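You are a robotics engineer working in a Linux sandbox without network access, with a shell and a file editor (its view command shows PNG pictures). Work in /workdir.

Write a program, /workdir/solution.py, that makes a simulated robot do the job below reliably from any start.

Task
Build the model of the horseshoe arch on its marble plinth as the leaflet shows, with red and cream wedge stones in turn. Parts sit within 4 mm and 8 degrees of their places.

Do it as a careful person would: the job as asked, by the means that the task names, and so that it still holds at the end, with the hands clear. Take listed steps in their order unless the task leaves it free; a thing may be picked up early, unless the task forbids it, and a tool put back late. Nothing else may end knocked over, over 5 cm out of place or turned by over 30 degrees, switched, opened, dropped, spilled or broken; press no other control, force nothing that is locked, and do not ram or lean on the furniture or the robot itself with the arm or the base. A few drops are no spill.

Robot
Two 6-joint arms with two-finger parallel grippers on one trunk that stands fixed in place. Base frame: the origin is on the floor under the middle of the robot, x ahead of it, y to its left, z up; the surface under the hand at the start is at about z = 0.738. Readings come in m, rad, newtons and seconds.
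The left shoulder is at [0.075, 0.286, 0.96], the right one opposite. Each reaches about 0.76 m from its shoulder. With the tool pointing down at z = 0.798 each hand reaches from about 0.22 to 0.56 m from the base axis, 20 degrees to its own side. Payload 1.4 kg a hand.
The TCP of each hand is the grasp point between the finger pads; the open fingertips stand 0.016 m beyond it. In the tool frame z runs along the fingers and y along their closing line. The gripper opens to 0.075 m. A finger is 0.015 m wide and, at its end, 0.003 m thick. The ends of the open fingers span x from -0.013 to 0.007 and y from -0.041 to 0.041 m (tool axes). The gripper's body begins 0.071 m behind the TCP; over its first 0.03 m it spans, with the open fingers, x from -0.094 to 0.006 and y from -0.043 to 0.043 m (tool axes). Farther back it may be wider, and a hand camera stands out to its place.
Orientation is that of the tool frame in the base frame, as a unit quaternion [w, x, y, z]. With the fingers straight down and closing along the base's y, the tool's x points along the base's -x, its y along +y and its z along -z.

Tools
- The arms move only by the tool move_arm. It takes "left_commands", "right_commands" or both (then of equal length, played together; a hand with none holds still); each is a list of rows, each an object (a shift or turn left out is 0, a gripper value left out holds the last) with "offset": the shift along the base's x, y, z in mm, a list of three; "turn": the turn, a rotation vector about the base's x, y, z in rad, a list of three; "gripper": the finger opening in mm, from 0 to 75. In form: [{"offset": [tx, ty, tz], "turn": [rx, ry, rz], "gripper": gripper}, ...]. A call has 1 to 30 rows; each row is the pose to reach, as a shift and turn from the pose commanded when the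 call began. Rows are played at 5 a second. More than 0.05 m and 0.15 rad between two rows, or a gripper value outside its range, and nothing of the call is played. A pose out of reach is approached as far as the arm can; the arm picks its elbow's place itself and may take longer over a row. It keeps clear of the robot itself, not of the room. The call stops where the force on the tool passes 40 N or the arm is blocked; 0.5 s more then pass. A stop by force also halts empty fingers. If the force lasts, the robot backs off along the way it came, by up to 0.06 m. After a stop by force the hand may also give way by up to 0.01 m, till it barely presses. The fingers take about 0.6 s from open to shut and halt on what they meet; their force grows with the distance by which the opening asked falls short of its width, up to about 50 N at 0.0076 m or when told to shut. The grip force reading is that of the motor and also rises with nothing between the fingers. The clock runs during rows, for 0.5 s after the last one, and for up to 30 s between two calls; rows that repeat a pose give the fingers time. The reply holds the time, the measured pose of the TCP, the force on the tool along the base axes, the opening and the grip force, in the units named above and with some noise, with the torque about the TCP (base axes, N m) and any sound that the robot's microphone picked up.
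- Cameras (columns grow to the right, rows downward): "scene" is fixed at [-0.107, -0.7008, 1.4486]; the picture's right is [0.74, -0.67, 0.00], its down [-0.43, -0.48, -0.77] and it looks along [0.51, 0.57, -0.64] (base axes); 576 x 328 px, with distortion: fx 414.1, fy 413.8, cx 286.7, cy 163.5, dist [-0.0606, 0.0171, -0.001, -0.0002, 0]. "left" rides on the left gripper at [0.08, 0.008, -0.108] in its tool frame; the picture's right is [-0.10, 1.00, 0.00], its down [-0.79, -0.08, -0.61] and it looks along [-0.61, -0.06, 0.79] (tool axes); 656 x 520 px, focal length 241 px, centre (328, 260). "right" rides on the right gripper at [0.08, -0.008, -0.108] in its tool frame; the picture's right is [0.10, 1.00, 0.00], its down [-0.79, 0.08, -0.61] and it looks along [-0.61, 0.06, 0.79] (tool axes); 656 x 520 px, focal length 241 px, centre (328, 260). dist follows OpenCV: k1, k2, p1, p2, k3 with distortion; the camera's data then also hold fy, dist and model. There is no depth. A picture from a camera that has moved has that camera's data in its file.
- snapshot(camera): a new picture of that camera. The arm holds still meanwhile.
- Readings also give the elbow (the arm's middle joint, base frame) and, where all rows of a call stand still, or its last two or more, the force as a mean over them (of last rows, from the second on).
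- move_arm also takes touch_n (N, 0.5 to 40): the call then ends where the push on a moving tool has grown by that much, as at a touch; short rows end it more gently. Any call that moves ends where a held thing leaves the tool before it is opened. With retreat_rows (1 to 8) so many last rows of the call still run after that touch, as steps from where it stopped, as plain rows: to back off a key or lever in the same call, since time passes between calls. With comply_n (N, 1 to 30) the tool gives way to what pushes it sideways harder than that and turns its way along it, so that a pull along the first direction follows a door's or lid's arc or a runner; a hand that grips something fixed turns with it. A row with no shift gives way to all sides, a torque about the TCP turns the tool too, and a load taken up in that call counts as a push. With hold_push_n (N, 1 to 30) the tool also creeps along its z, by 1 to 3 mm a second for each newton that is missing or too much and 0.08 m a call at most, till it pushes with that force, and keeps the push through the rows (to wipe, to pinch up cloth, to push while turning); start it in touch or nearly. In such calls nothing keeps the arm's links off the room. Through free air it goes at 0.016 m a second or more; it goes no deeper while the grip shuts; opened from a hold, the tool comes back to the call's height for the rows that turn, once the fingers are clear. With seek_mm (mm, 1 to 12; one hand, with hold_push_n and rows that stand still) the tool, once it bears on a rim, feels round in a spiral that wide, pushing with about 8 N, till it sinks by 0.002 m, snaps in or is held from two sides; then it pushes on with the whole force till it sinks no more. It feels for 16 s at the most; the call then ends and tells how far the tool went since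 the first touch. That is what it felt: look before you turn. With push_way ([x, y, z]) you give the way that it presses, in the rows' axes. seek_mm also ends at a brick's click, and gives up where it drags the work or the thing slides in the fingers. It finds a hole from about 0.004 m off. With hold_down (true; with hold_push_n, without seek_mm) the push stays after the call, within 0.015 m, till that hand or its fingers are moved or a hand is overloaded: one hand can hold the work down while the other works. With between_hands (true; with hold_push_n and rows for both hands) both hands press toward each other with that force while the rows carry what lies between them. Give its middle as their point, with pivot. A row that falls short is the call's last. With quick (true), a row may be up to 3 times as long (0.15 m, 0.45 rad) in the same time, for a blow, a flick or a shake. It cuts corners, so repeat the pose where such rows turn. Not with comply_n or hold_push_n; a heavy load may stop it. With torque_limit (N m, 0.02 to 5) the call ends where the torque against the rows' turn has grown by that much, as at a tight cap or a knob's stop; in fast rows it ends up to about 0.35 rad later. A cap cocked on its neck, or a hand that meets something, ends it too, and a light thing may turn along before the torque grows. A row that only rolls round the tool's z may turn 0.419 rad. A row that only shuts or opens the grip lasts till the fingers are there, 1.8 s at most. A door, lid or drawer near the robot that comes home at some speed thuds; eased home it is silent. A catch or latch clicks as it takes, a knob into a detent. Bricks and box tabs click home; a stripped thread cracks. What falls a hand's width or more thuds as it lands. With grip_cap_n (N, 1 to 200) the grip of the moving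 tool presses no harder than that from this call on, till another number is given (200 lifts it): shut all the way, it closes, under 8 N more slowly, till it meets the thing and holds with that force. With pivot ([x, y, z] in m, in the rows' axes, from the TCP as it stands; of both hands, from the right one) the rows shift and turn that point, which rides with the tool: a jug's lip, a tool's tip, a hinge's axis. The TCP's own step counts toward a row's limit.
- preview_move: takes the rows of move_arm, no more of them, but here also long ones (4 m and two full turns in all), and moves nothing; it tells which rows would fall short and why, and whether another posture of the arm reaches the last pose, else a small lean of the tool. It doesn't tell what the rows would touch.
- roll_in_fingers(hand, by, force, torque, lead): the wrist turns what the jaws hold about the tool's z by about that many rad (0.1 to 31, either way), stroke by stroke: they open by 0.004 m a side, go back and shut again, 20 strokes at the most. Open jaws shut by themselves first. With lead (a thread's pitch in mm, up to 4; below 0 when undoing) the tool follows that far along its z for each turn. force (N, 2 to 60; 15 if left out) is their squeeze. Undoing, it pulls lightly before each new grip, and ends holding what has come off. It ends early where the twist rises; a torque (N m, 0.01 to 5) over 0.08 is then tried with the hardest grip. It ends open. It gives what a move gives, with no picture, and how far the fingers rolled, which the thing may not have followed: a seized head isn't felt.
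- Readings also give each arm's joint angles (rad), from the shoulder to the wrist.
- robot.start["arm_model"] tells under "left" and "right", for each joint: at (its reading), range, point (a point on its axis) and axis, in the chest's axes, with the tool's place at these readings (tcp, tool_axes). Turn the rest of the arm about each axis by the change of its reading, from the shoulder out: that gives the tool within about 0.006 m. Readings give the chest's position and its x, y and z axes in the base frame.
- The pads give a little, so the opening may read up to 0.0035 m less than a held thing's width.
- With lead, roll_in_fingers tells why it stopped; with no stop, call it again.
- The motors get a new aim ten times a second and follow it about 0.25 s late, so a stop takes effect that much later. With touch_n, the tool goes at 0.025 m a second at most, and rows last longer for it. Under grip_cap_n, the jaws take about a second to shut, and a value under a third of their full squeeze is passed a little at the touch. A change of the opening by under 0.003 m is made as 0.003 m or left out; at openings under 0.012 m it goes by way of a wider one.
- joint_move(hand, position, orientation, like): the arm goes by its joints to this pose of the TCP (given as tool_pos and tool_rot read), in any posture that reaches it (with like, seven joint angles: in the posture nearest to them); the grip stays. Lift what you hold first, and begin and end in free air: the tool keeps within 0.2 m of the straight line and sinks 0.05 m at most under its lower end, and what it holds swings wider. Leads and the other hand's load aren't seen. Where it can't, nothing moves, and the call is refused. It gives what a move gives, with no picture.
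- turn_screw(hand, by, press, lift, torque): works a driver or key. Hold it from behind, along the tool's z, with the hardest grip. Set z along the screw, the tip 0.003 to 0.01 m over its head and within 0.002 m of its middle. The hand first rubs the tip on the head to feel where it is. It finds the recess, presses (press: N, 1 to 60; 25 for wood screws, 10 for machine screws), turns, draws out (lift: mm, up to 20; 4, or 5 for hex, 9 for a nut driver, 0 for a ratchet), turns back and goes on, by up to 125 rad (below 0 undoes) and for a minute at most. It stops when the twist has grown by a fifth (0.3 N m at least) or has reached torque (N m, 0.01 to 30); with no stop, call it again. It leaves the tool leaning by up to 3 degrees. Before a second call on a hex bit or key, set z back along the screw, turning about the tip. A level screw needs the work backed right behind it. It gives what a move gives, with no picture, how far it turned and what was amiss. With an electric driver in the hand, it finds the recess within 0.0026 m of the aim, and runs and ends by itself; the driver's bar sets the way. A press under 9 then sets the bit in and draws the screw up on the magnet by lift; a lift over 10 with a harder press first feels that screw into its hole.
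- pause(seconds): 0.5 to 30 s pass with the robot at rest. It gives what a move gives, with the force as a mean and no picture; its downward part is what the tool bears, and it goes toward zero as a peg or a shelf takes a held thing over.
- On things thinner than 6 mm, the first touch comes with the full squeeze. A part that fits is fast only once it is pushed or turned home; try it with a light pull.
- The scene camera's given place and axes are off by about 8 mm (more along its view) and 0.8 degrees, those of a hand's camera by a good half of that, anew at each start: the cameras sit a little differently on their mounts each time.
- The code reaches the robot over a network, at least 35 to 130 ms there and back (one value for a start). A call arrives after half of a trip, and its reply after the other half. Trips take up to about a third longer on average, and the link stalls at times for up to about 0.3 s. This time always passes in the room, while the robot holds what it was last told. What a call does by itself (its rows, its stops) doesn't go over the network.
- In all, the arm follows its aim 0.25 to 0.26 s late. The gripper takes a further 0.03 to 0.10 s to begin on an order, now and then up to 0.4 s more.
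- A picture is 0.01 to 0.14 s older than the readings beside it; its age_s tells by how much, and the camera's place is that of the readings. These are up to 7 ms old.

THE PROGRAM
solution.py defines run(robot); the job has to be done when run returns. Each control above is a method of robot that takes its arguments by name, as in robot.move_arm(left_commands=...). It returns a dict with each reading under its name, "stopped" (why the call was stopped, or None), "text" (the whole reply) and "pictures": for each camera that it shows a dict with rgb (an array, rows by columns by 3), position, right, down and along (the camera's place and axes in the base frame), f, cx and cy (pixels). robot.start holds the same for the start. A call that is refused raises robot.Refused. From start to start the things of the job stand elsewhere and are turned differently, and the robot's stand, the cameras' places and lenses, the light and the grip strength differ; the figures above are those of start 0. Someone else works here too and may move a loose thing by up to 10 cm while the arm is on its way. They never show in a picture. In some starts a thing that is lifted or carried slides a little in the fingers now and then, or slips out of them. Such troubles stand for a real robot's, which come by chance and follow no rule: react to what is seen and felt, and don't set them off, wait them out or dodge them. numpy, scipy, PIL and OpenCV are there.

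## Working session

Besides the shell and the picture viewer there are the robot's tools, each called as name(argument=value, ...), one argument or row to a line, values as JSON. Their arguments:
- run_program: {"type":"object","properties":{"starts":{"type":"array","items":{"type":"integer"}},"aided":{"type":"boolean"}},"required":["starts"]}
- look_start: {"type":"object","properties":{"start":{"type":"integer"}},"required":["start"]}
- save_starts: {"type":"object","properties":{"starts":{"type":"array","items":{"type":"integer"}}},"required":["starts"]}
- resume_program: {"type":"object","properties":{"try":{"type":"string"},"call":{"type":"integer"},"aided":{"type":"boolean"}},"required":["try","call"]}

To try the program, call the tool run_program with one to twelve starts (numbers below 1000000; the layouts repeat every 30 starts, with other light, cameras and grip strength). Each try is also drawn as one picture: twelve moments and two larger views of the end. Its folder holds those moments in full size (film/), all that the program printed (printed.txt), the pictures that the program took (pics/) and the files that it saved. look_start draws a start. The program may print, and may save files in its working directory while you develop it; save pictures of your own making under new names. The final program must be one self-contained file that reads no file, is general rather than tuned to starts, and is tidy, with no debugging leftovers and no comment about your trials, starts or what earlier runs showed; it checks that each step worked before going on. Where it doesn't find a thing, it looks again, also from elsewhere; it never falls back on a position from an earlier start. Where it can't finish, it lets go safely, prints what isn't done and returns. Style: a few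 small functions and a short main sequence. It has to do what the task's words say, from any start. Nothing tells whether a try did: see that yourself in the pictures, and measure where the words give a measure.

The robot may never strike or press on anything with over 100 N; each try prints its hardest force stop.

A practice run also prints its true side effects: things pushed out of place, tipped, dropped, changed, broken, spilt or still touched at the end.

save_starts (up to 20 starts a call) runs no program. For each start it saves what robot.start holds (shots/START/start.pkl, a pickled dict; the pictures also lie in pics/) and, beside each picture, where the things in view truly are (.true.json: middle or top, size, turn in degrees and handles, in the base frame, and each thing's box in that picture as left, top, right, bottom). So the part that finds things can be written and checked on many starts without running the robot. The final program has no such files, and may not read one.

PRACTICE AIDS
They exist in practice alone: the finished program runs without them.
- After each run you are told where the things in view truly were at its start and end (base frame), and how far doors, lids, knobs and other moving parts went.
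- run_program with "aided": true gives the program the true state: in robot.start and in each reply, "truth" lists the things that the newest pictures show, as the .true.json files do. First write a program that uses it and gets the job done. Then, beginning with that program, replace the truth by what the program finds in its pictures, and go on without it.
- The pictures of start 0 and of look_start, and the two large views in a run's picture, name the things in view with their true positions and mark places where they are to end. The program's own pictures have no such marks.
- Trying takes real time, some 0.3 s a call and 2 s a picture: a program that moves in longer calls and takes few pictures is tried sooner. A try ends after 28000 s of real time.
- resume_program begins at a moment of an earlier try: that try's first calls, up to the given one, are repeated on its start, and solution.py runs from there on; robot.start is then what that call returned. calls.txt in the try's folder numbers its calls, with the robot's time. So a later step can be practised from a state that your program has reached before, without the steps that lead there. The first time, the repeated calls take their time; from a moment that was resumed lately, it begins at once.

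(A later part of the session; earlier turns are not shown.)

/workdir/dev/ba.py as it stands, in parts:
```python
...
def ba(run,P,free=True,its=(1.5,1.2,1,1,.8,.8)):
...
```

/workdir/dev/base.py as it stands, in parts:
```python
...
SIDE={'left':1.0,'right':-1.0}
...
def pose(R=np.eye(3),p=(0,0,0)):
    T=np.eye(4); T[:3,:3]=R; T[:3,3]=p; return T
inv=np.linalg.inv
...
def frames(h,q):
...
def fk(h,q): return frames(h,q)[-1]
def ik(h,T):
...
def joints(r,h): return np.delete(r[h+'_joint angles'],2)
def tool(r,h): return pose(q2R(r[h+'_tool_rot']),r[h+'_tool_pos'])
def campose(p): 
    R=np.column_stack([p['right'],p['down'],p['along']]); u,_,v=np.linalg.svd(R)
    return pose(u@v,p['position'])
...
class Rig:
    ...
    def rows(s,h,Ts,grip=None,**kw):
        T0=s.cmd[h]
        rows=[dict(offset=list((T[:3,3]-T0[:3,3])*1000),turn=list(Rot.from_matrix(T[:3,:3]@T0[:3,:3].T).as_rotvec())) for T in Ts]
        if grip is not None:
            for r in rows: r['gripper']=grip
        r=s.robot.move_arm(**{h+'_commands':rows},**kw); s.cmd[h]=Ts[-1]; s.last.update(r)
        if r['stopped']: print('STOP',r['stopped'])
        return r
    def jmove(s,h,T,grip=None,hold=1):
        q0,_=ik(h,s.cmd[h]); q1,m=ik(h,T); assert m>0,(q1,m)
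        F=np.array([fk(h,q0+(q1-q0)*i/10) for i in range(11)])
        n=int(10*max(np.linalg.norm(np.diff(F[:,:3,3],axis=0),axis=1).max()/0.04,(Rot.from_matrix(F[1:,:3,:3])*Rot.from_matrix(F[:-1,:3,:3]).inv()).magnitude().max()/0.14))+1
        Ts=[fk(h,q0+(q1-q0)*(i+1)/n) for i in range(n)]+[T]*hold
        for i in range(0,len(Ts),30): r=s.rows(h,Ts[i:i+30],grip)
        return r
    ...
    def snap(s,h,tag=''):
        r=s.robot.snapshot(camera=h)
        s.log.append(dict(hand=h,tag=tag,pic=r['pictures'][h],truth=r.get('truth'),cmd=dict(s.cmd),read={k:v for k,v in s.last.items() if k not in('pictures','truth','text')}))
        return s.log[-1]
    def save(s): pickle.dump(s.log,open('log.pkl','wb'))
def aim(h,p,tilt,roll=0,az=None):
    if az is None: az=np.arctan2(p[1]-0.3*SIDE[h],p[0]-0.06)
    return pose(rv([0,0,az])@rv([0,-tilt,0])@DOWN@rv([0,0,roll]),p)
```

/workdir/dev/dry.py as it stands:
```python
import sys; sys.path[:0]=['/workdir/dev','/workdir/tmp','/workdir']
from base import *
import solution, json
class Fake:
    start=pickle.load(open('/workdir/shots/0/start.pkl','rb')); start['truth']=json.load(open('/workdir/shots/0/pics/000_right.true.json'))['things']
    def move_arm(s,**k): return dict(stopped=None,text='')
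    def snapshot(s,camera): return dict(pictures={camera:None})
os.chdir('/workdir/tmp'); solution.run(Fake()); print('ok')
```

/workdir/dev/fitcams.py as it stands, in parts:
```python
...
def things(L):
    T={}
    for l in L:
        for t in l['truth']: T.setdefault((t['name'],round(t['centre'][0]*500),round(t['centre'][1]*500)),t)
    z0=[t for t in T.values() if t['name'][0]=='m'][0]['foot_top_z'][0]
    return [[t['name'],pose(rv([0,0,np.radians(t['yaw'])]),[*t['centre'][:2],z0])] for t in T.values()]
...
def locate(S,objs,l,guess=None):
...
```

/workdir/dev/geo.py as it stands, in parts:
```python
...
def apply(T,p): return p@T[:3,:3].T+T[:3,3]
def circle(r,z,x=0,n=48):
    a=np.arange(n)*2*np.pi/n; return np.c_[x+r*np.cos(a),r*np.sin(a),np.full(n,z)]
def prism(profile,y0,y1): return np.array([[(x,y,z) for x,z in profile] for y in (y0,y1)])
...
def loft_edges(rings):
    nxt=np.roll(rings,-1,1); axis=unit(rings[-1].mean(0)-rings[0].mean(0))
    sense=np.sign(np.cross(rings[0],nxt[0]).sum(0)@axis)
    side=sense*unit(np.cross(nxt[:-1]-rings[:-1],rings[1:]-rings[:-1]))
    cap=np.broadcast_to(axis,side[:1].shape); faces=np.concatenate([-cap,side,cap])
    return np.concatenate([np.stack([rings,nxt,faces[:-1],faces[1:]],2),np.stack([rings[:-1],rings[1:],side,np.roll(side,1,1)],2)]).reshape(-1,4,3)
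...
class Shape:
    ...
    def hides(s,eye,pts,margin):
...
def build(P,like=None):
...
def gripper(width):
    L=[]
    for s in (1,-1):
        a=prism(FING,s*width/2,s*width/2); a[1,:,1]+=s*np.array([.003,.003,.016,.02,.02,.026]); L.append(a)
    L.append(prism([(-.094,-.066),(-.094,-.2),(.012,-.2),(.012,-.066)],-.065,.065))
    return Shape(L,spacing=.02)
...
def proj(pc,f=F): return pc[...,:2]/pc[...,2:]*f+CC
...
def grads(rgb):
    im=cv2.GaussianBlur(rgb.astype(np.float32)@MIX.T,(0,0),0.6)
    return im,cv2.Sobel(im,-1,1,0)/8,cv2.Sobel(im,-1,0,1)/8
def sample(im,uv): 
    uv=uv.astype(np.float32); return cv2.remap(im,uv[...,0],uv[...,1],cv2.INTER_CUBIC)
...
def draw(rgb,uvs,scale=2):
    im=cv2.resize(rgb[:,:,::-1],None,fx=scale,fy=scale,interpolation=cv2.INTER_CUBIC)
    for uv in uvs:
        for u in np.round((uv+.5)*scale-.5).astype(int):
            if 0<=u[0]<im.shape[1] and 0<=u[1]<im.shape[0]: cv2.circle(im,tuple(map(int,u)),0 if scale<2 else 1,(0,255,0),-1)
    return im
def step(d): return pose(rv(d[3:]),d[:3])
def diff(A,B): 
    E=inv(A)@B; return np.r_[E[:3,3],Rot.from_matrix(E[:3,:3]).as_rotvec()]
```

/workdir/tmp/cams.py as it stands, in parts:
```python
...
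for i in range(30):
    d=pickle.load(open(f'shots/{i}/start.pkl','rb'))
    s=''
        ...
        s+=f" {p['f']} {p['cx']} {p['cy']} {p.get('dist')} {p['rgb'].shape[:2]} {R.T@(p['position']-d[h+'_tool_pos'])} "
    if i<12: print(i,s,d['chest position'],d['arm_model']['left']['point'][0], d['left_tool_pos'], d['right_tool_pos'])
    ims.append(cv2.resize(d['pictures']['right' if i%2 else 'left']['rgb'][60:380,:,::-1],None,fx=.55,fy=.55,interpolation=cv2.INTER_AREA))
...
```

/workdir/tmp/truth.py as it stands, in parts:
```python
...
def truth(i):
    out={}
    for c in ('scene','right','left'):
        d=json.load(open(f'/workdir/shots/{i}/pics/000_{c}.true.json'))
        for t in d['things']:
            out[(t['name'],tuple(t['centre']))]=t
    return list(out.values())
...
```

```bash
cd /workdir; export OMP_NUM_THREADS=1; python3 - <<'E'
import pickle,glob
for f in glob.glob('runs/*/log.pkl'):
    print(f,{str(t) for l in pickle.load(open(f,'rb')) for t in l['truth'] if not any(k in t['name'] for k in ('column','wedge','spring','tymp','plinth'))})
E
sed -i "s/for t in l\['truth'\]: T.setdefault/for t in [t for t in l['truth'] if 'leaflet' not in t['name']]: T.setdefault/" dev/fitcams.py
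python3 dev/fitcams.py runs/007_start12 >/dev/null; python3 -c "
import sys; sys.path.insert(0,'dev')
from ba import *
ba('runs/007_start12',pickle.load(open('tmp/P.pkl','rb')))" >/dev/null
cat > dev/kin.py <<'E'
import sys; sys.path[:0]=['/workdir/dev']
from geo import *
from scipy.optimize import least_squares
np.set_printoptions(precision=1,suppress=True,linewidth=200,formatter={'float':lambda x:f'{x:6.1f}'})
def load(run,h):
    L,_=pickle.load(open(run+'/fit.pkl','rb')); L=[l for l in L if l['hand']==h]
    M=[inv(tool(l['read'],h))@campose(l['pic']) for l in L]; M0=M[0]@step(np.median([diff(M[0],m) for m in M],0))
    prev=None
    for l in L:
        l['qr']=ik(h,campose(l['pic'])@inv(M0))[0]; l['dir']=np.zeros(6) if prev is None else l['qr']-prev; prev=l['qr']
    return [l for l in L if np.sqrt(np.trace(l['cov'][:3,:3]))<.0006],M0
def torques(h,q):
    Fr=frames(h,q); pts=[(1,[0,0,.13],1.4),(2,[-.05,0,.12],.95),(3,[-.03,0,.06],.45),(4,[0,0,.035],.4),(5,[0,0,.08],.6)]
    ax=[Fr[0][:3,2]*-SIDE[h],Fr[1][:3,1],Fr[2][:3,1],Fr[3][:3,1],Fr[4][:3,0]*-SIDE[h],Fr[5][:3,2]*-SIDE[h]]
    return np.array([sum(np.cross(apply(Fr[k],np.array(p))-Fr[j][:3,3],[0,0,-9.81*m])@ax[j] for k,p,m in pts if k>=j) for j in range(6)])
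if __name__=='__main__':
  for run in ['runs/005_start0','runs/007_start4','runs/007_start9','runs/007_start12']:
    for h in SIDE:
        L,M0=load(run,h); tau=[torques(h,l['qr']) for l in L]
        raw=np.array([diff(campose(l['pic'])@inv(M0),l['cam']@inv(M0)) for l in L])*1000
        print(run,h,len(L),'raw',raw.mean(0),raw.std(0))
        def res(x): return np.array([diff(fk(h,l['qr']+(x[:6]+x[12:18]*t+x[18:24]*np.tanh(l['dir']/.03))/1000),l['cam']@inv(step(x[6:12]/1000)@M0)) for l,t in zip(L,tau)])*1000
        for name,sd in (('off',[50]*6+[4,4,4,8,8,8]+[1e-3]*12),('all',[50]*6+[4,4,4,8,8,8]+[30]*12)):
            x=least_squares(lambda x:np.r_[(res(x)/[1,1,1,3,3,3]).ravel(),x/sd],np.zeros(24)).x
            print('  ',name,'res',res(x).std(0))
        print('    off',x[:6],'mount',x[6:12],'\n    sag',x[12:18],'dir  ',x[18:])
E
python3 dev/kin.py
```

```text
runs/007_start9/log.pkl set()
runs/006_start0/log.pkl set()
runs/007_start4/log.pkl set()
runs/005_start0/log.pkl set()
runs/007_start12/log.pkl {"{'name': 'arch leaflet', 'centre': [0.779, -0.032, 0.865], 'size': [0.42, 0.193, 0.265], 'yaw': -85.0, 'tilt': 0, 'foot_top_z': [0.733, 0.998]}"}
runs/005_start0 left 37 raw [  -6.3    2.6   -4.4  -24.9  -24.4   70.1] [   2.5    3.7    2.1   25.9   39.0    5.7]
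   off res [   2.4    1.8    0.5    4.9    2.5    1.6]
   all res [   2.1    1.6    0.7    4.1    1.8    1.3]
    off [  34.0  -20.5    0.9  -28.9   50.2  -36.8] mount [  -3.3    1.2   -3.7    1.3  -12.6    0.9] 
    sag [   0.0    1.4    2.2    2.6   19.8    0.0] dir   [  -1.8   -1.3    0.6   -1.4    1.6   -0.6]
runs/005_start0 right 37 raw [   5.3    1.2   -1.1   14.9    7.5  -58.5] [   1.7    1.9    0.8    7.5   14.7    1.5]
   off res [   1.4    1.1    0.4    4.7    2.4    1.8]
   all res [   1.2    0.9    0.4    4.2    2.1    1.5]
    off [  15.3  -10.5  -12.3    4.9   21.9  -42.1] mount [   4.0    2.6    0.1    2.7    4.2   -1.5] 
    sag [  -0.0    0.9    2.9    4.4    0.1    0.0] dir   [  -2.6   -0.8    0.5   -1.6   -2.9    0.5]
runs/007_start4 left 7 raw [  -2.5   -3.4   -1.7   29.2   -3.2  -15.6] [   2.2    0.8    2.8   12.0   18.6    4.5]
   off res [   0.7    0.5    0.7    2.5    1.1    2.3]
   all res [   0.6    0.7    0.3    1.4    0.8    1.0]
    off [ -12.1  -24.5   28.7  -18.9  -34.8    4.8] mount [  -3.4   -1.6   -2.4    6.3    4.3    0.2] 
    sag [   0.0    1.9   -1.7    8.1    0.2   -0.0] dir   [  -1.5    0.8    0.7   -1.9    1.7    0.0]
runs/007_start4 right 8 raw [  -1.2   -5.9    5.1   36.2   17.5    2.7] [   2.8    0.9    1.9   24.4   21.4    6.4]
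   off res [   0.9    1.3    0.5    4.5    4.1    4.4]
   all res [   1.0    1.0    0.6    4.0    1.6    2.3]
    off [   6.8   12.2  -20.0   16.9   49.7    2.6] mount [  -2.5   -0.5    3.6   -3.3   -0.1    0.2] 
    sag [  -0.0    1.5   -0.5   10.9  -11.7    0.0] dir   [  -1.6    4.7    4.8   -1.3   -2.7    5.8]
runs/007_start9 left 11 raw [   2.3    8.0   -4.2  -14.0   14.5   49.5] [   2.0    1.7    0.8   14.2   15.2    4.9]
   off res [   1.3    1.9    0.8    4.9    2.7    2.0]
   all res [   1.0    0.9    0.7    3.4    2.1    2.3]
    off [   3.9   24.0  -30.5   21.6   19.2  -39.2] mount [   2.4    4.1   -5.0    4.1    4.8    0.3] 
    sag [   0.0   -0.8    1.7    9.1   -5.2   -0.0] dir   [  -3.5    1.5    1.0    0.5   -4.3  -10.8]
runs/007_start9 right 11 raw [   3.6   -1.2   -3.2    9.6   21.1  -50.8] [   1.5    1.1    1.1   11.9    8.3    6.1]
   off res [   0.7    1.0    0.6    3.2    2.4    1.8]
   all res [   0.5    0.8    0.4    2.8    1.2    1.4]
    off [  -0.6    7.7  -34.4   32.2   13.9  -53.5] mount [   2.6    3.4   -1.9   -4.8    2.1   -2.0] 
    sag [  -0.0    1.2    1.2    4.3   -0.4   -0.0] dir   [  -1.0   -0.1    1.5    0.0   -2.9    2.9]
runs/007_start12 left 15 raw [   0.1    0.3    4.1    0.1   25.4  -32.6] [   5.6    4.0    2.8   30.9   19.9   12.8]
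   off res [   2.1    2.1    1.6    5.2    5.5    4.3]
   all res [   1.7    2.0    1.5    4.3    4.0    2.4]
    off [ -17.0   25.5  -48.8   65.0    0.4   10.0] mount [  -3.4   -1.2    8.4   -1.3   -1.0   -0.0] 
    sag [   0.0    0.1    0.3   13.2   -7.1   -0.0] dir   [  -2.8   -2.9   -2.6   -0.3   -2.7   -0.9]
runs/007_start12 right 11 raw [   2.5   -6.2   -5.9    6.2   21.4  -10.8] [   1.9    1.3    1.5   12.8    8.8    6.9]
   off res [   1.0    1.2    0.9    4.5    4.0    4.9]
   all res [   0.5    0.8    0.7    4.3    1.9    2.4]
    off [  -3.6    5.1  -36.9   18.6    9.8  -21.4] mount [   0.6   -3.1   -7.2   -3.7    1.9   -0.0] 
    sag [  -0.0    1.5    4.2    9.0   -4.3    0.0] dir   [  -2.7    0.2    1.0   -0.2   -2.0    7.3]
```

```bash
cd /workdir; export OMP_NUM_THREADS=1; cat > dev/kin2.py <<'E'
from kin import *
from scipy.optimize import minimize
def adj(T):
    R=T[:3,:3]; A=np.zeros((6,6)); A[:3,:3]=A[3:,3:]=R; A[:3,3:]=np.cross(T[:3,3],R.T).T; return A
D=[]
for run in ['runs/005_start0','runs/007_start4','runs/007_start9','runs/007_start12']:
    for h in SIDE:
        L,_=pickle.load(open(run+'/fit.pkl','rb')); L=[l for l in L if l['hand']==h]
        M=[inv(tool(l['read'],h))@campose(l['pic']) for l in L]; M0=M[0]@step(np.median([diff(M[0],m) for m in M],0)); prev=None
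        if run.endswith('t0'): print(h,M0[:3,3]*1e4,Rot.from_matrix(M0[:3,:3]).as_rotvec()*1e4)
        for l in L: l['qr']=ik(h,campose(l['pic'])@inv(M0))[0]; l['dir']=np.zeros(6) if prev is None else l['qr']-prev; prev=l['qr']
        def res(x): return np.array([diff(fk(h,l['qr']+x[:6])@M0@step(x[6:]),l['cam']) for l in L])
        x=least_squares(lambda x:np.r_[(res(x)/[1,1,1,3,3,3]*1000).ravel(),x/([.05]*6+[.004]*3+[.008]*3)],np.zeros(12),loss='soft_l1').x
        r=res(x); G={}; ok=[]
        for l,e in zip(L,r):
            if np.abs(e[:3]).max()>.012: print('skip',e*1000); continue
            ok.append((l,e))
            q=l['qr']; Fr=frames(h,q+x[:6]); C=inv(Fr[-1]@M0); A=[adj(C@f) for f in Fr[:6]]; s=SIDE[h]
            Jq=np.column_stack([A[0][:,5]*-s,A[1][:,4],A[2][:,4],A[3][:,4],A[4][:,3]*-s,A[5][:,5]*-s]); t=torques(h,q); B=adj(C@pose(p=[.06,.3*s,.9]))
            g=dict(off=Jq,mount_t=np.eye(6)[:,:3],mount_r=np.eye(6)[:,3:],base_t=B[:,:3],base_r=B[:,3:],link_t=np.hstack([a[:,:3] for a in A]),link_r=np.hstack([a[:,3:] for a in A]),
                   sag_big=(Jq*t)[:,1:3],sag_small=(Jq*t)[:,3:5],play=(Jq*np.tanh(t/.05))[:,1:5],dir=Jq*np.tanh(l['dir']/.03),gain=Jq*q,sin1=np.hstack([Jq*np.sin(q),Jq*np.cos(q)]),sin2=np.hstack([Jq*np.sin(2*q),Jq*np.cos(2*q)]))
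            for k,v in g.items(): G.setdefault(k,[]).append(v)
        from scipy.linalg import block_diag
        K={k:np.vstack(v)@np.vstack(v).T for k,v in G.items()}; K['noise_big']=block_diag(*[j[:,:3]@j[:,:3].T for j in G['off']]); K['noise_small']=block_diag(*[j[:,3:]@j[:,3:].T for j in G['off']])
        y=np.concatenate([e for l,e in ok])+np.vstack(G['off'])@x[:6]+np.tile(x[6:],len(ok))
        D.append((y,K,block_diag(*[l['cov']*4 for l,e in ok]),G))
keys=list(K)
def nll(v):
    s=0; g=np.zeros(len(v))
    for y,K,N,_ in D:
        C=N+sum(np.exp(2*a)*K[k] for a,k in zip(v,keys)); Ci=inv(C); al=Ci@y; s+=.5*y@al+.5*np.linalg.slogdet(C)[1]
        g+=[np.exp(2*a)*((Ci-np.outer(al,al))*K[k]).sum() for a,k in zip(v,keys)]
    return s,g
v=minimize(nll,np.full(len(keys),np.log(.003)),jac=True,method='L-BFGS-B').x
print({k:round(float(np.exp(a)*1000),2) for k,a in zip(keys,v)})
for y,K,N,G in D:
    al=inv(N+sum(np.exp(2*a)*K[k] for a,k in zip(v,keys)))@y
    print(*[f"{k} {np.exp(2*v[keys.index(k)])*np.vstack(G[k]).T@al*1000}" for k in ('sag_big','sag_small','play','dir')])
E
cd /workdir && PYTHONPATH=dev python3 dev/kin2.py
```

```text
Traceback (most recent call last):
  File "/workdir/dev/kin2.py", line 1, in <module>
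    from kin import *
  File "/workdir/dev/kin.py", line 2, in <module>
    from geo import *
  File "/workdir/dev/geo.py", line 3, in <module>
    import cv2
ModuleNotFoundError: No module named 'cv2'
```

```bash
cd /workdir; export OMP_NUM_THREADS=1; python3 dev/kin2.py
```

```text
left [ 802.1   72.6 -1074.9] [-4978.1 -5459.5 16007.1]
right [ 790.5  -75.5 -1072.3] [-5352.4 -4826.2 14145.7]
{'off': 22.5, 'mount_t': 3.23, 'mount_r': 4.21, 'base_t': 4.25, 'base_r': 10.26, 'link_t': 0.12, 'link_r': 1.01, 'sag_big': 0.63, 'sag_small': 7.03, 'play': 2.37, 'dir': 1.04, 'gain': 0.3, 'sin1': 0.0, 'sin2': 0.4, 'noise_big': 0.7, 'noise_small': 0.67}
sag_big [   0.6    0.7] sag_small [   5.3    1.2] play [  -0.1    0.1   -0.1    1.3] dir [  -1.8   -0.1   -0.1   -0.5   -0.8   -0.6]
sag_big [   0.7    0.6] sag_small [   7.1    3.5] play [  -0.0    0.1    0.3    1.9] dir [  -1.9   -0.2    0.3    0.1   -0.5   -0.2]
sag_big [   0.6    0.1] sag_small [   3.1    3.8] play [   0.0   -0.1    3.6    1.7] dir [  -1.8   -0.1   -0.3   -0.9   -1.2   -0.9]
sag_big [   0.5    0.1] sag_small [   6.1    5.3] play [   0.1    0.1    2.9    1.5] dir [  -1.9   -0.3   -0.2   -0.2   -1.1   -0.5]
sag_big [   0.7    0.1] sag_small [   5.7    7.6] play [   0.1    0.1    2.7    1.1] dir [  -1.8   -0.6   -0.2   -0.2   -0.8   -0.6]
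sag_big [   0.5    0.0] sag_small [   5.7    6.7] play [   0.1   -0.1    2.3    1.9] dir [  -1.5   -0.6    0.1   -0.1   -0.9   -0.7]
sag_big [   0.2    0.1] sag_small [   9.7   10.3] play [   0.1    0.0    3.1    0.7] dir [  -2.0   -1.1   -1.3   -0.1   -0.8   -1.4]
sag_big [   0.6    0.2] sag_small [   6.7    4.9] play [   0.2   -0.0    2.9    1.9] dir [  -2.2   -0.4   -0.4   -0.6   -1.5   -1.0]
```

```bash
cd /workdir; export OMP_NUM_THREADS=1
cat > dev/fing.py <<'E'
from kin import *
def calib(run,h):
    L,_=pickle.load(open(run+'/fit.pkl','rb')); L=[l for l in L if l['hand']==h]
    M=[inv(tool(l['read'],h))@campose(l['pic']) for l in L]; M0=M[0]@step(np.median([diff(M[0],m) for m in M],0)); prev=None
    for l in L:
        q=ik(h,campose(l['pic'])@inv(M0))[0]; d=np.zeros(6) if prev is None else q-prev; prev=q
        l['qr']=bent(h,q)-np.tanh(d/.03)*[.0019,0,0,0,.0007,.0007]; l['W']=np.linalg.cholesky(inv(l['cov']*4+np.diag([.0004**2]*3+[.001**2]*3))).T
    B=pose(p=[.06,.3*SIDE[h],.9]); tl=lambda x,q:B@step(x[12:])@inv(B)@fk(h,q+x[:6])
    x=least_squares(lambda x:np.r_[np.concatenate([l['W']@diff(l['cam'],tl(x,l['qr'])@M0@step(x[6:12])) for l in L]),x/([.023]*6+[.0035]*3+[.004]*3+[.004]*3+[.01]*3)],np.zeros(18),loss='soft_l1').x
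    return L,M0,M0@step(x[6:12]),lambda q:tl(x,bent(h,q))
def bent(h,q):
    t=torques(h,q); return q+t*[0,.00055,.00055,.006,.006,0]+.002*np.tanh(t/.05)
def grid(im,xs,zs,k):
    for i,x in enumerate(xs):
        if abs(x*1000/k-round(x*1000/k))<1e-3: im[:,i]=im[:,i]*.6+[0,90,0]; cv2.putText(im,f'{x*1000:.0f}',(i-8,12),0,.35,(0,255,255))
    for i,z in enumerate(zs):
        if abs(z*1000/k-round(z*1000/k))<1e-3: im[i]=im[i]*.6+[0,90,0]; cv2.putText(im,f'{z*1000:.0f}',(0,i+4),0,.35,(0,255,255))
    return im
if __name__=='__main__':
    out=[]
    for run,h in (('runs/005_start0','left'),('runs/007_start9','right')):
        L,M0,M,_=calib(run,h)
        g=[np.mean([grads(l['pic']['rgb'])[k][...,0] for l in L],0) for k in (1,2)]; e=np.clip(np.hypot(*g)*9,0,255).astype(np.uint8); e=np.dstack([e]*3); row=[]
        zs=np.arange(-.08,.025,.00025)
        for s in (1,-1):
            xs=np.arange(-.07,.02,.00025); X,Z=np.meshgrid(xs,zs); row.append(grid(sample(e,proj(apply(inv(M),np.dstack([X,X*0+s*.0375,Z])))),xs,zs,10))
            xs=np.arange(-.02,.04,.00025); X,Z=np.meshgrid(xs,zs); row.append(grid(sample(e,proj(apply(inv(M),np.dstack([X*0+.003,s*(X+.0375),Z])))),xs,zs,10))
        out.append(np.hstack(row))
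    C={h:calib('runs/005_start0',h) for h in SIDE}; L=pickle.load(open('runs/006_start0/log.pkl','rb')); row=[]
    for i in (0,1,3,4):
        l=L[i]; cam=C['left'][3](ik('left',campose(l['pic'])@inv(C['left'][1]))[0])@C['left'][2]; T=C['right'][3](joints(l['read'],'right'))
        zs=np.arange(-.28,.04,.000625); xs=np.arange(-.16,.12,.000625); X,Z=np.meshgrid(xs,zs)
        im=(255*(l['pic']['rgb'][...,::-1]/255.)**.5).astype(np.uint8)
        row.append(grid(sample(im,proj(apply(inv(cam)@T,np.dstack([X,X*0,Z] if i<4 else [X*0-.02,X,Z])))),xs,zs,20)); print(apply(inv(T),cam[:3,3])*1000)
    row=np.hstack(row); out=np.vstack(out)
    cv2.imwrite('/workdir/tmp/a.png',np.vstack([np.pad(out,((0,0),(0,row.shape[1]-out.shape[1]),(0,0))),row]))
    E=[]
    for i in range(30):
        d=pickle.load(open(f'shots/{i}/start.pkl','rb')); h='right'; m=d['arm_model'][h]
        E.append(diff(C[h][1],inv(fk(h,np.delete(m['at'],2)))@campose(d['pictures'][h]))*1000)
    print(np.median(np.abs(E),0)*10,np.abs(E).max(0))
E
python3 dev/fing.py
```

```text
[ -57.8  265.1 -105.9]
[ -10.9  256.0 -153.2]
[  -9.0  262.1  -59.3]
[ 274.8   50.2 -109.2]
[   1.1    0.9    0.9    6.0   21.9    8.7] [   0.3    0.3    3.0    1.8    3.4    2.3]
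```

View /workdir/tmp/a.png

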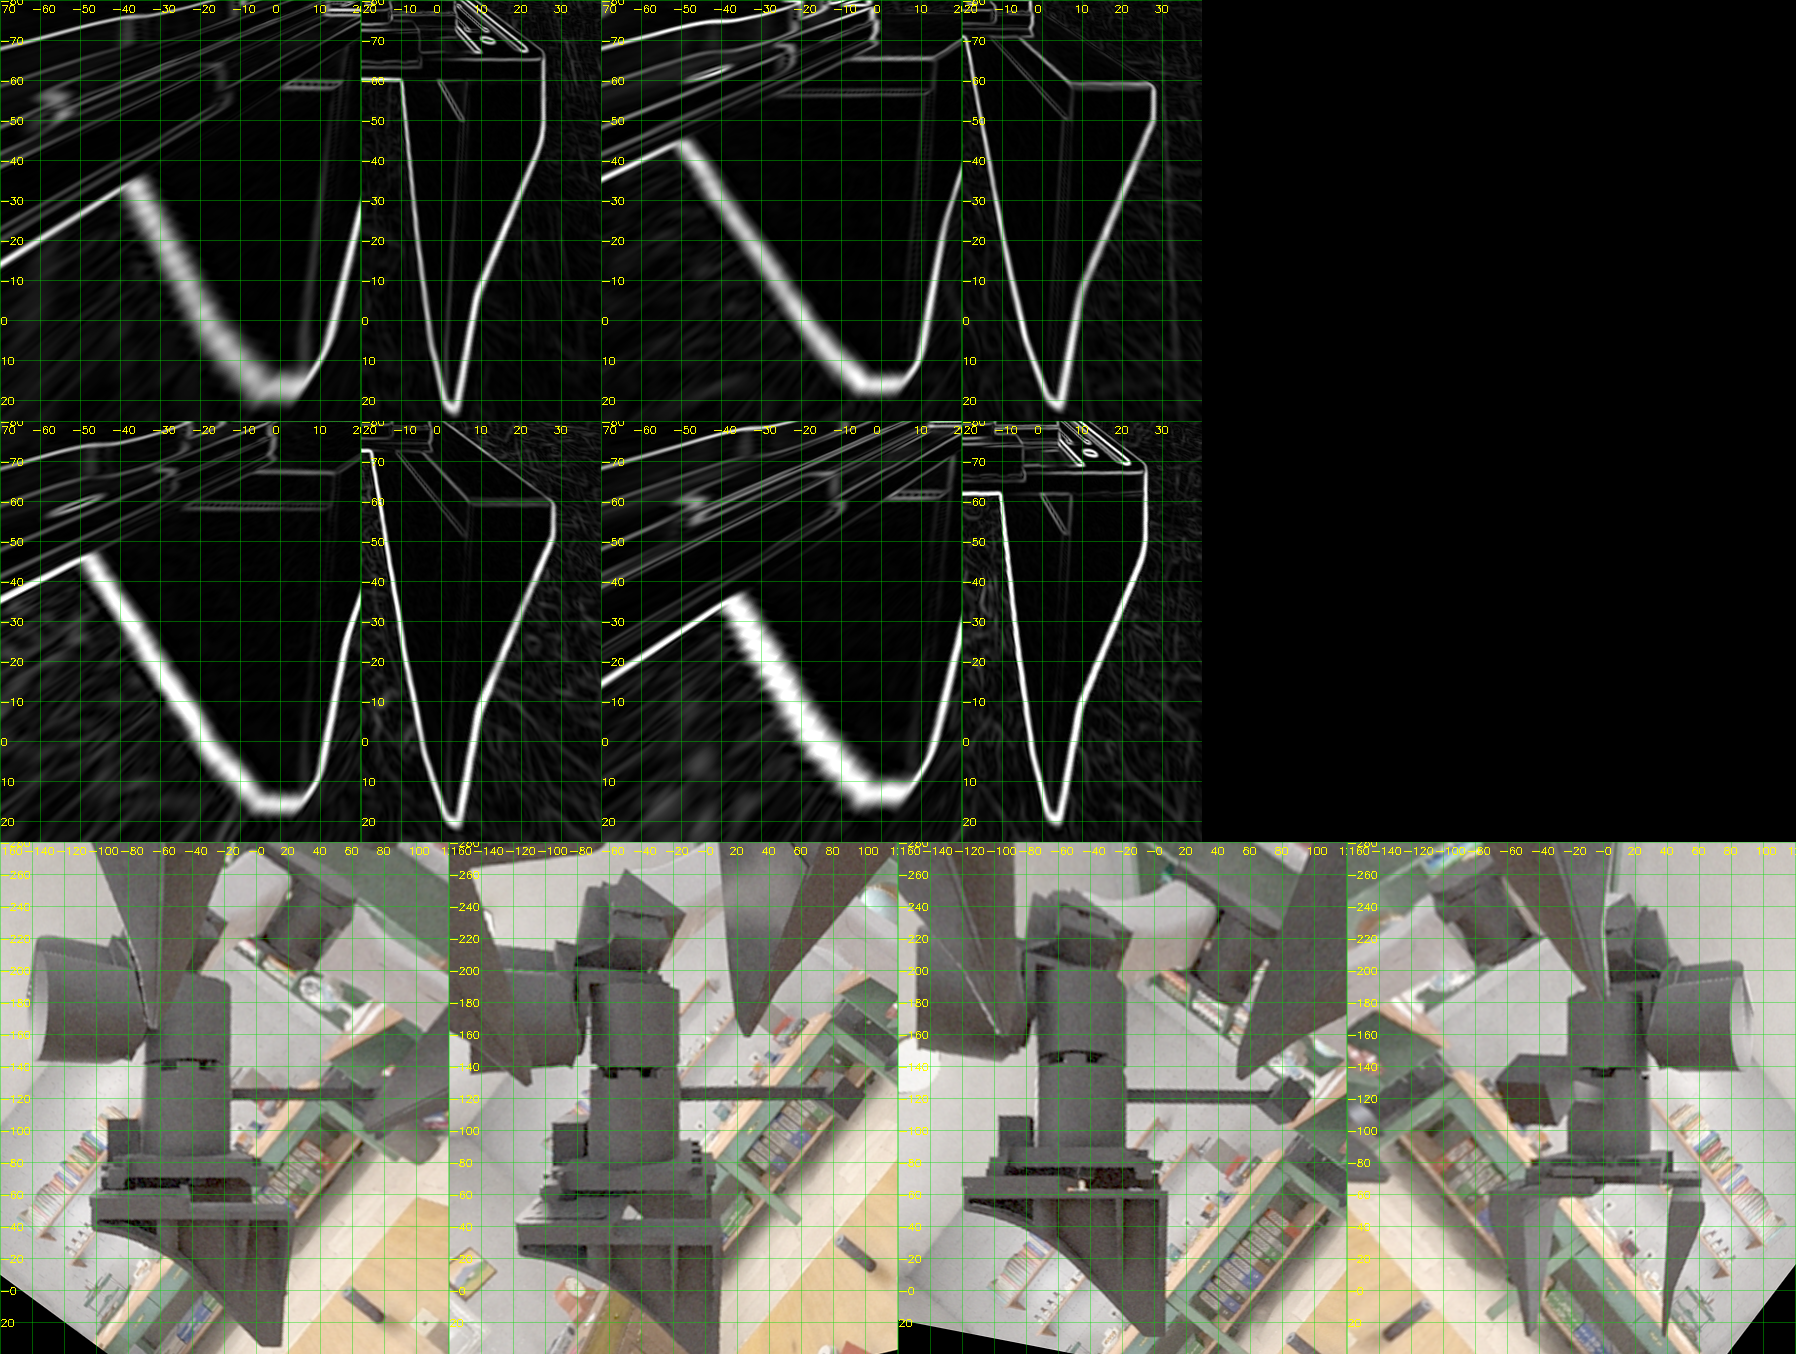

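```bash
cd /workdir; export OMP_NUM_THREADS=1
cat > dev/cols.py <<'E'
from fitcams import *
import json
sys.path.insert(0,'/workdir/tmp'); from truth import truth
S=build(pickle.load(open('/workdir/tmp/P.pkl','rb'))); out=[]
for i in range(30):
    d=pickle.load(open(f'/workdir/shots/{i}/start.pkl','rb'))
    for h in SIDE:
        l=dict(hand=h,pic=d['pictures'][h],read=d,truth=truth(i)); objs=things([l]); cam,q=locate(S,objs,l)
        if q<.3: continue
        im=cv2.GaussianBlur(l['pic']['rgb'].astype(np.float32),(0,0),1); g=gripper(.075); Tg=inv(cam@inv(campose(l['pic']))@tool(d,h))
        for k,T in objs:
            top={'column foot':(.008,0,.016),'column capital':(.01,0,.024),'column shaft':(0,0,.04),'springer block':(.016,0,.036),'tympanum panel':(0,0,.083),'marble plinth':(0,0,.02)}.get(k,(0,0,.026))
            p=apply(T,np.array([top])); pc=apply(inv(cam),p); uv=proj(pc)
            if g.hides(apply(Tg,cam[:3,3]),apply(Tg,p),.008)[0] or (np.abs(uv-CC)>CC-10).any() or pc[0,2]>.55: continue
            ring=proj(apply(inv(cam)@T,circle(.05 if k[0] not in 'mt' else .11,0)))
            out.append((i,h,k,sample(im,uv[None])[0,0],np.median(sample(im,ring[None])[0],0)))
pickle.dump(out,open('/workdir/tmp/cols.pkl','wb'))
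E
python3 dev/cols.py; python3 - <<'E'
import sys; sys.path[:0]=['dev']
from fitcams import *
O=pickle.load(open('tmp/cols.pkl','rb'))
col={'marble':(60,60,60),'column foot':(255,160,0),'column shaft':(160,0,0),'column capital':(255,160,0),'springer':(0,200,255),'tymp':(0,160,0),'red':(0,0,220),'cream':(0,200,255)}
f=lambda c:(lambda l:np.array([l[0]-l[1],l[1]-l[2],l.mean()]))(np.log(c+10))
im=np.full((450,1350,3),255,np.uint8)
for k in range(3):
    for v in np.arange(-1,1.1,.25):
        c=(0,0,0) if v==0 else (220,220,220); cv2.line(im,(int(k*450+225+v*200),0),(int(k*450+225+v*200),450),c); cv2.line(im,(k*450,int(225-v*200)),(k*450+440,int(225-v*200)),c)
for i,h,k,c,t in O:
    C=[v for n,v in col.items() if k.startswith(n)][0]; a,b=f(c),f(t); d=a-b
    cv2.circle(im,(int(225+a[0]*200),int(225-a[1]*200)),2,C,-1); cv2.circle(im,(int(225+b[0]*200),int(225-b[1]*200)),1,(200,0,200),-1)
    cv2.circle(im,(int(675+d[0]*200),int(225-d[1]*200)),2,C,-1); cv2.circle(im,(int(1125+d[0]*200),int(225-d[2]*200)),2,C,-1)
L,objs=pickle.load(open('runs/007_start12/fit.pkl','rb')); T=pose(rv([0,0,np.radians(-85)]),[.779,-.032,.733])
def wire(r): 
    e=loft_edges(r); return np.concatenate([e[:,0]*(1-t)+e[:,1]*t for t in np.linspace(0,1,40)])
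W=apply(T,wire(prism([(-.21,0),(.21,0),(.21,.265),(-.21,.265)],-.0965,.0965)))
B=wire(prism([(-.12,.83),(.14,.83),(.14,.893),(-.12,.893)],-.42,.42))
ims=[draw(L[i]['pic']['rgb'],[proj(apply(inv(L[i]['cam']),W))],1)[::-1,::-1] for i in (3,27)]
sc=[]
for s in (1,3):
    p=pickle.load(open(f'shots/{s}/start.pkl','rb'))['pictures']['scene']
    uv=cv2.projectPoints(apply(inv(campose(p)),B),np.zeros(3),np.zeros(3),np.array([[p['f'],0,p['cx']],[0,p.get('fy',p['f']),p['cy']],[0,0,1]]),p.get('dist'))[0][:,0]
    sc.append(np.pad(draw(p['rgb'],[uv],1),((0,0),(0,80),(0,0))))
cv2.imwrite('tmp/a.png',np.vstack([im[:,:1312],np.hstack(ims),np.hstack(sc)]))
E
```

```text
(no output)
```

View /workdir/tmp/a.png

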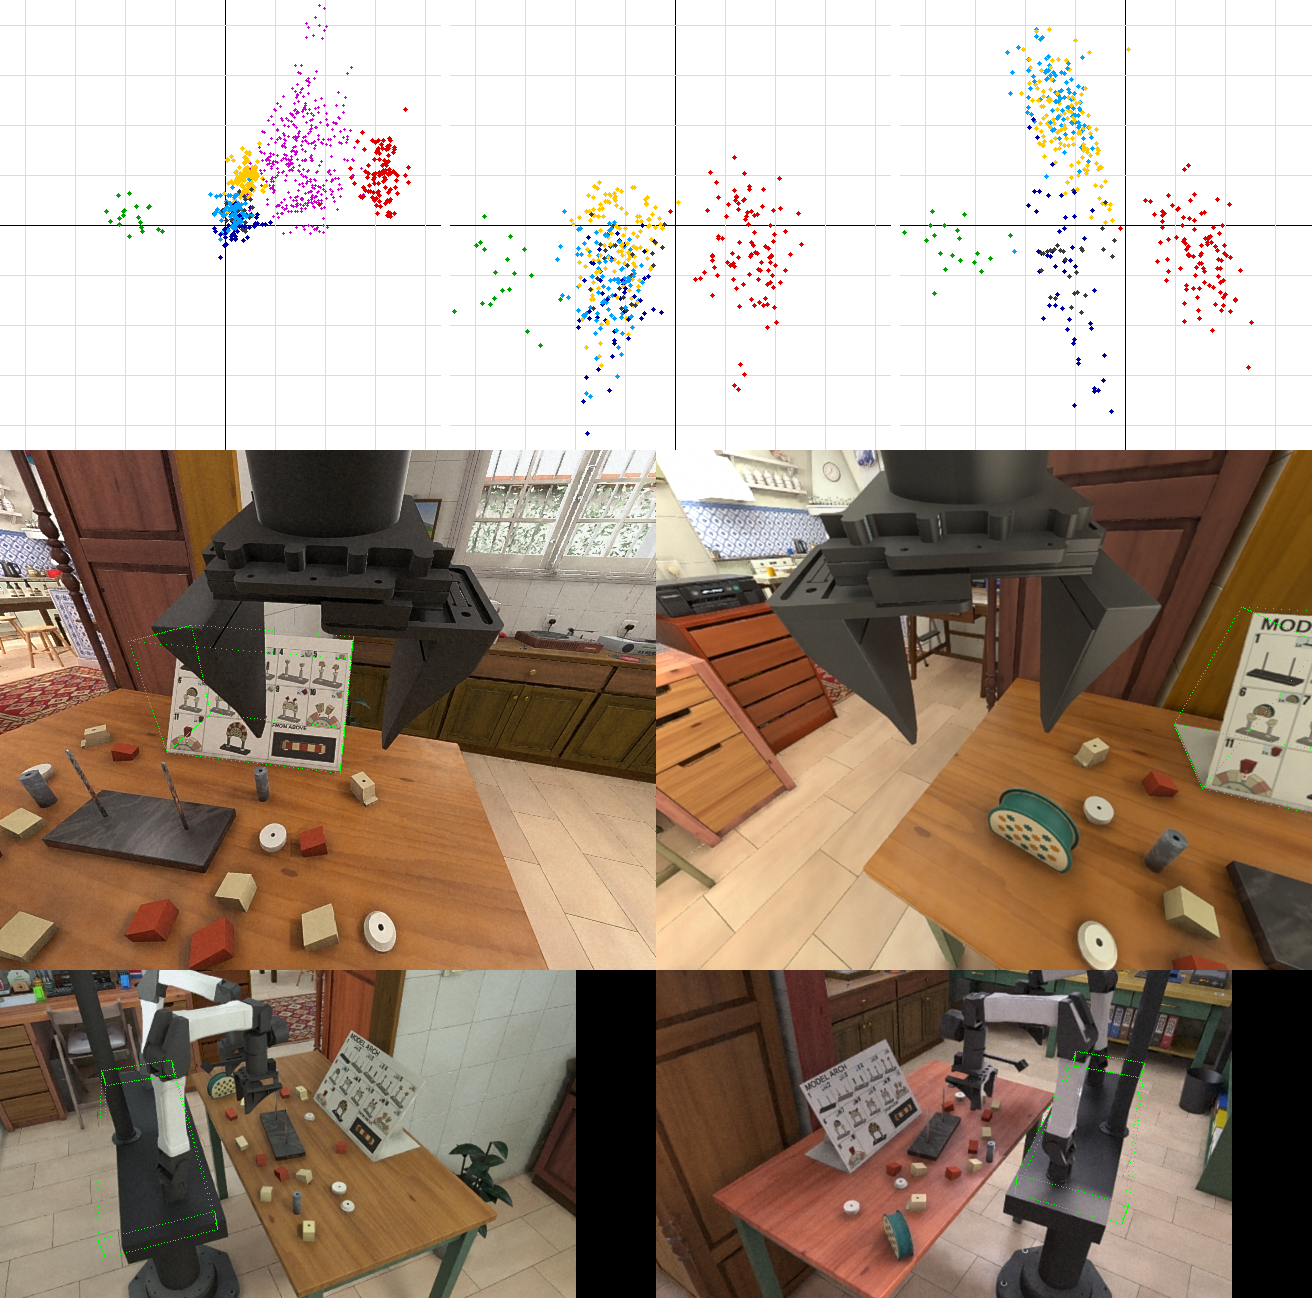

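```bash
cd /workdir
cat > solution.py <<'E'
import sys; sys.path.insert(0,'/workdir/dev')
from base import *
def run(robot):
    g=Rig(robot); C=[]; rng=np.random.default_rng(1)
    g.jmove('left',aim('left',[0.25,0.45,1.0],0.1))
    h='right'
    def rec(tag,r): C.append((tag,g.cmd[h].copy(),{k:v for k,v in r.items() if k not in('pictures','truth','text')}))
    A=aim(h,[0.45,-0.08,0.94],0.3); g.jmove(h,A); g.snap(h,'arr')
    q0=ik(h,A)[0]
    for d in list(range(0,25,3))+list(range(21,-13,-3))+list(range(-9,13,3)):
        g.rows(h,[fk(h,q0+d/1000*np.array([1,0,0,0,0,0]))]); g.snap(h,f'j {d}')
    pats={'plain':[0],'hold':[0]*8,'d1':[1,-1,.7,-.5,.3,0],'d2':[1,1,-1,-1,.7,.7,-.5,-.5,.3,.3,0],'d3':[.6,-.6]*4+[0],'d4':[1.6,-1.6,1.2,-1,.7,-.5,0]}
    amp=np.array([5,9,-9,9,8,8])/1000
    for rep in range(14):
        for name,p in pats.items():
            B=A.copy(); B[:3,3]+=rng.normal(0,.003,3); q=ik(h,B)[0]
            g.rows(h,[B])
            rec(name,g.rows(h,[fk(h,q+amp*a) for a in p]))
            if name in('d1','plain'): g.snap(h,name)
    g.save(); pickle.dump(C,open('ctl.pkl','wb'))
E
python3 dev/dry.py | tail -3
```

```text
ok
```

run_program(
  starts=[9],
  aided=true,
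)

```text
start 9: the program ran to its end; ended at 277 s after 257 calls; force stops 0; side effects: none; picture: runs/008_start9/film.png
truly, at the start (base frame, m): marble plinth middle [0.461, 0.027, 0.817], turned -94.0 degrees; column foot middle [0.489, 0.412, 0.745], turned -171.0 degrees; column shaft middle [0.408, 0.278, 0.772], turned 12.0 degrees; column capital middle [0.479, 0.278, 0.749], turned -117.0 degrees; springer block middle [0.331, 0.131, 0.755], turned 172.0 degrees; column foot middle [0.333, -0.327, 0.745], turned -49.0 degrees; column shaft middle [0.465, -0.412, 0.772], turned 92.0 degrees; column capital middle [0.34, -0.246, 0.749], turned 106.0 degrees; springer block middle [0.444, -0.318, 0.755], turned 146.0 degrees; tympanum panel middle [0.244, 0.443, 0.781], turned -82.0 degrees; red wedge stone middle [0.251, 0.19, 0.749], turned -93.0 degrees; cream wedge stone middle [0.33, -0.025, 0.749], turned -56.0 degrees; red wedge stone middle [0.423, 0.35, 0.749], turned -102.0 degrees; cream wedge stone middle [0.38, -0.156, 0.749], turned -89.0 degrees; red wedge stone middle [0.262, 0.007, 0.749], turned -76.0 degrees; cream wedge stone middle [0.316, 0.228, 0.749], turned -58.0 degrees
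truly, at the end (base frame, m): marble plinth middle [0.461, 0.027, 0.817], turned -94.0 degrees; column foot middle [0.489, 0.412, 0.745], turned -171.0 degrees; column shaft middle [0.408, 0.278, 0.772], turned 12.0 degrees; column capital middle [0.479, 0.278, 0.749], turned -117.0 degrees; springer block middle [0.331, 0.131, 0.755], turned 172.0 degrees; column foot middle [0.333, -0.327, 0.745], turned -49.0 degrees; column shaft middle [0.465, -0.412, 0.772], turned 92.0 degrees; column capital middle [0.34, -0.246, 0.749], turned 106.0 degrees; springer block middle [0.444, -0.318, 0.755], turned 146.0 degrees; tympanum panel middle [0.244, 0.443, 0.781], turned -82.0 degrees; red wedge stone middle [0.251, 0.19, 0.749], turned -93.0 degrees; cream wedge stone middle [0.33, -0.025, 0.749], turned -56.0 degrees; red wedge stone middle [0.423, 0.35, 0.749], turned -102.0 degrees; cream wedge stone middle [0.38, -0.156, 0.749], turned -89.0 degrees; red wedge stone middle [0.262, 0.007, 0.749], turned -76.0 degrees; cream wedge stone middle [0.316, 0.228, 0.749], turned -58.0 degrees
```

```bash
cd /workdir; export OMP_NUM_THREADS=1; R=$(ls -d runs/*_start9 | tail -1); python3 dev/fitcams.py $R >/dev/null; python3 - $R <<'E'
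import sys; sys.path[:0]=['dev']
from ba import *
from kin import *
import io,contextlib
R=sys.argv[1]; h='right'
with contextlib.redirect_stdout(io.StringIO()): ba(R,pickle.load(open('tmp/P.pkl','rb')),free=False)
C=pickle.load(open(R+'/ctl.pkl','rb'))
for n in ('plain','hold','d1','d2','d3','d4'):
    E=np.array([np.r_[(joints(r,h)-ik(h,T)[0])*1000,(np.array(r['right_tool_pos'])-T[:3,3])*1e4] for t,T,r in C if t==n]); print(f'{n:6}',E.mean(0),E.std(0))
L,_=pickle.load(open(R+'/fit.pkl','rb'))
M=[inv(tool(l['read'],h))@campose(l['pic']) for l in L]; M0=M[0]@step(np.median([diff(M[0],m) for m in M],0))
qr=np.array([ik(h,campose(l['pic'])@inv(M0))[0] for l in L])*1000; qt=np.array([ik(h,l['cam']@inv(M0))[0] for l in L])*1000; qj=np.array([joints(l['read'],h) for l in L])*1000
q0=ik(h,L[0]['cmd'][h])[0]*1000; d=qt-qr; d-=d.mean(0)
print(' | '.join(f"{l['tag'][2:]}: {a[0]-q0[0]:.1f} {b[0]:.1f}" for l,a,b in zip(L[:30],qr,d)))
print('true-read std',d[30::2].std(0),d[31::2].std(0),'pic-joint',(qr-qj).std(0))
P=np.array([(l['cam']@inv(M0))[:3,3]-(campose(l['pic'])@inv(M0))[:3,3] for l in L])*1e4; print(P[30::2].std(0),P[31::2].std(0))
P=np.array([(l['cam']@inv(M0))[:3,3]-l['cmd'][h][:3,3] for l in L])*1e4; print('true-cmd',P[30::2].std(0),P[31::2].std(0))
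print(d[30::2,0],d[31::2,0])
E
```

```text
plain  [   1.5    0.4   -0.1    0.2    1.3    2.6   -3.1    3.8   -2.2] [   1.7    9.8    7.4    5.2    2.4    3.0    8.4    7.2   25.1]
hold   [   0.1    0.2    0.3    0.8    1.3    2.2   -2.7   -0.7   -2.1] [   2.5    6.4    5.0    4.2    2.4    3.6    8.9    8.1   20.0]
d1     [   0.3    2.2   -2.2    2.7    0.1    1.6   -3.2    1.2   -4.5] [   1.1    2.4    4.3    3.4    1.0    1.3    3.5    4.5    9.9]
d2     [   0.9    1.9   -0.8    1.2    1.0    2.3   -3.5    3.6   -6.0] [   1.3    1.8    4.5    3.7    2.1    2.5    4.9    4.8    8.1]
d3     [   0.6    1.0   -0.8    1.1    0.4    2.0   -1.6    1.0   -2.7] [   2.0    3.2    4.0    3.4    2.4    2.4    4.7    5.8   14.0]
d4     [   0.4    0.2    0.0    0.7    0.5    1.2   -2.4    1.0    0.2] [   1.0    2.5    5.3    4.5    2.0    1.4    4.6    5.2   10.4]
r: -5.3 -1.7 | 0: -5.3 -1.5 | 3: -2.7 -2.2 | 6: 3.1 -2.3 | 9: 5.7 -2.8 | 12: 6.9 -2.6 | 15: 11.9 -2.2 | 18: 17.3 -2.3 | 21: 19.2 -3.1 | 24: 22.5 -3.3 | 21: 21.3 -2.1 | 18: 18.8 0.3 | 15: 16.9 2.0 | 12: 14.9 2.2 | 9: 11.8 2.7 | 6: 9.3 2.7 | 3: 5.1 2.2 | 0: 1.5 2.6 | -3: -3.3 2.8 | -6: -5.1 2.3 | -9: -8.3 3.6 | -12: -11.4 2.5 | -9: -9.6 0.6 | -6: -8.2 -0.8 | -3: -5.7 -2.1 | 0: -4.2 -1.9 | 3: 0.3 -1.9 | 6: 2.0 -1.9 | 9: 5.9 -2.2 | 12: 9.4 -2.7
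true-read std [   1.8    0.9    1.3    1.0    0.5    0.4] [   1.2    0.7    1.2    0.9    0.6    0.4] pic-joint [   0.7    0.8    1.2    0.9    0.7    0.6]
[   3.8    7.0    2.3] [   2.7    4.4    1.9]
true-cmd [  10.5   12.5   27.2] [   4.6    5.8    9.8]
[   1.8   -2.4    2.4    2.4   -0.9    2.0   -0.7    2.0   -1.6    2.5    1.9    2.3    1.7   -2.1] [  -0.8    0.4    1.3   -0.9    1.3   -0.5   -1.2    1.3    0.8    1.5   -0.8   -2.5    1.2    0.7]
numpy/_core/fromnumeric.py:3860: RuntimeWarning: Mean of empty slice.
  return _methods._mean(a, axis=axis, dtype=dtype,
numpy/_core/_methods.py:144: RuntimeWarning: invalid value encountered in scalar divide
  ret = ret.dtype.type(ret / rcount)
```

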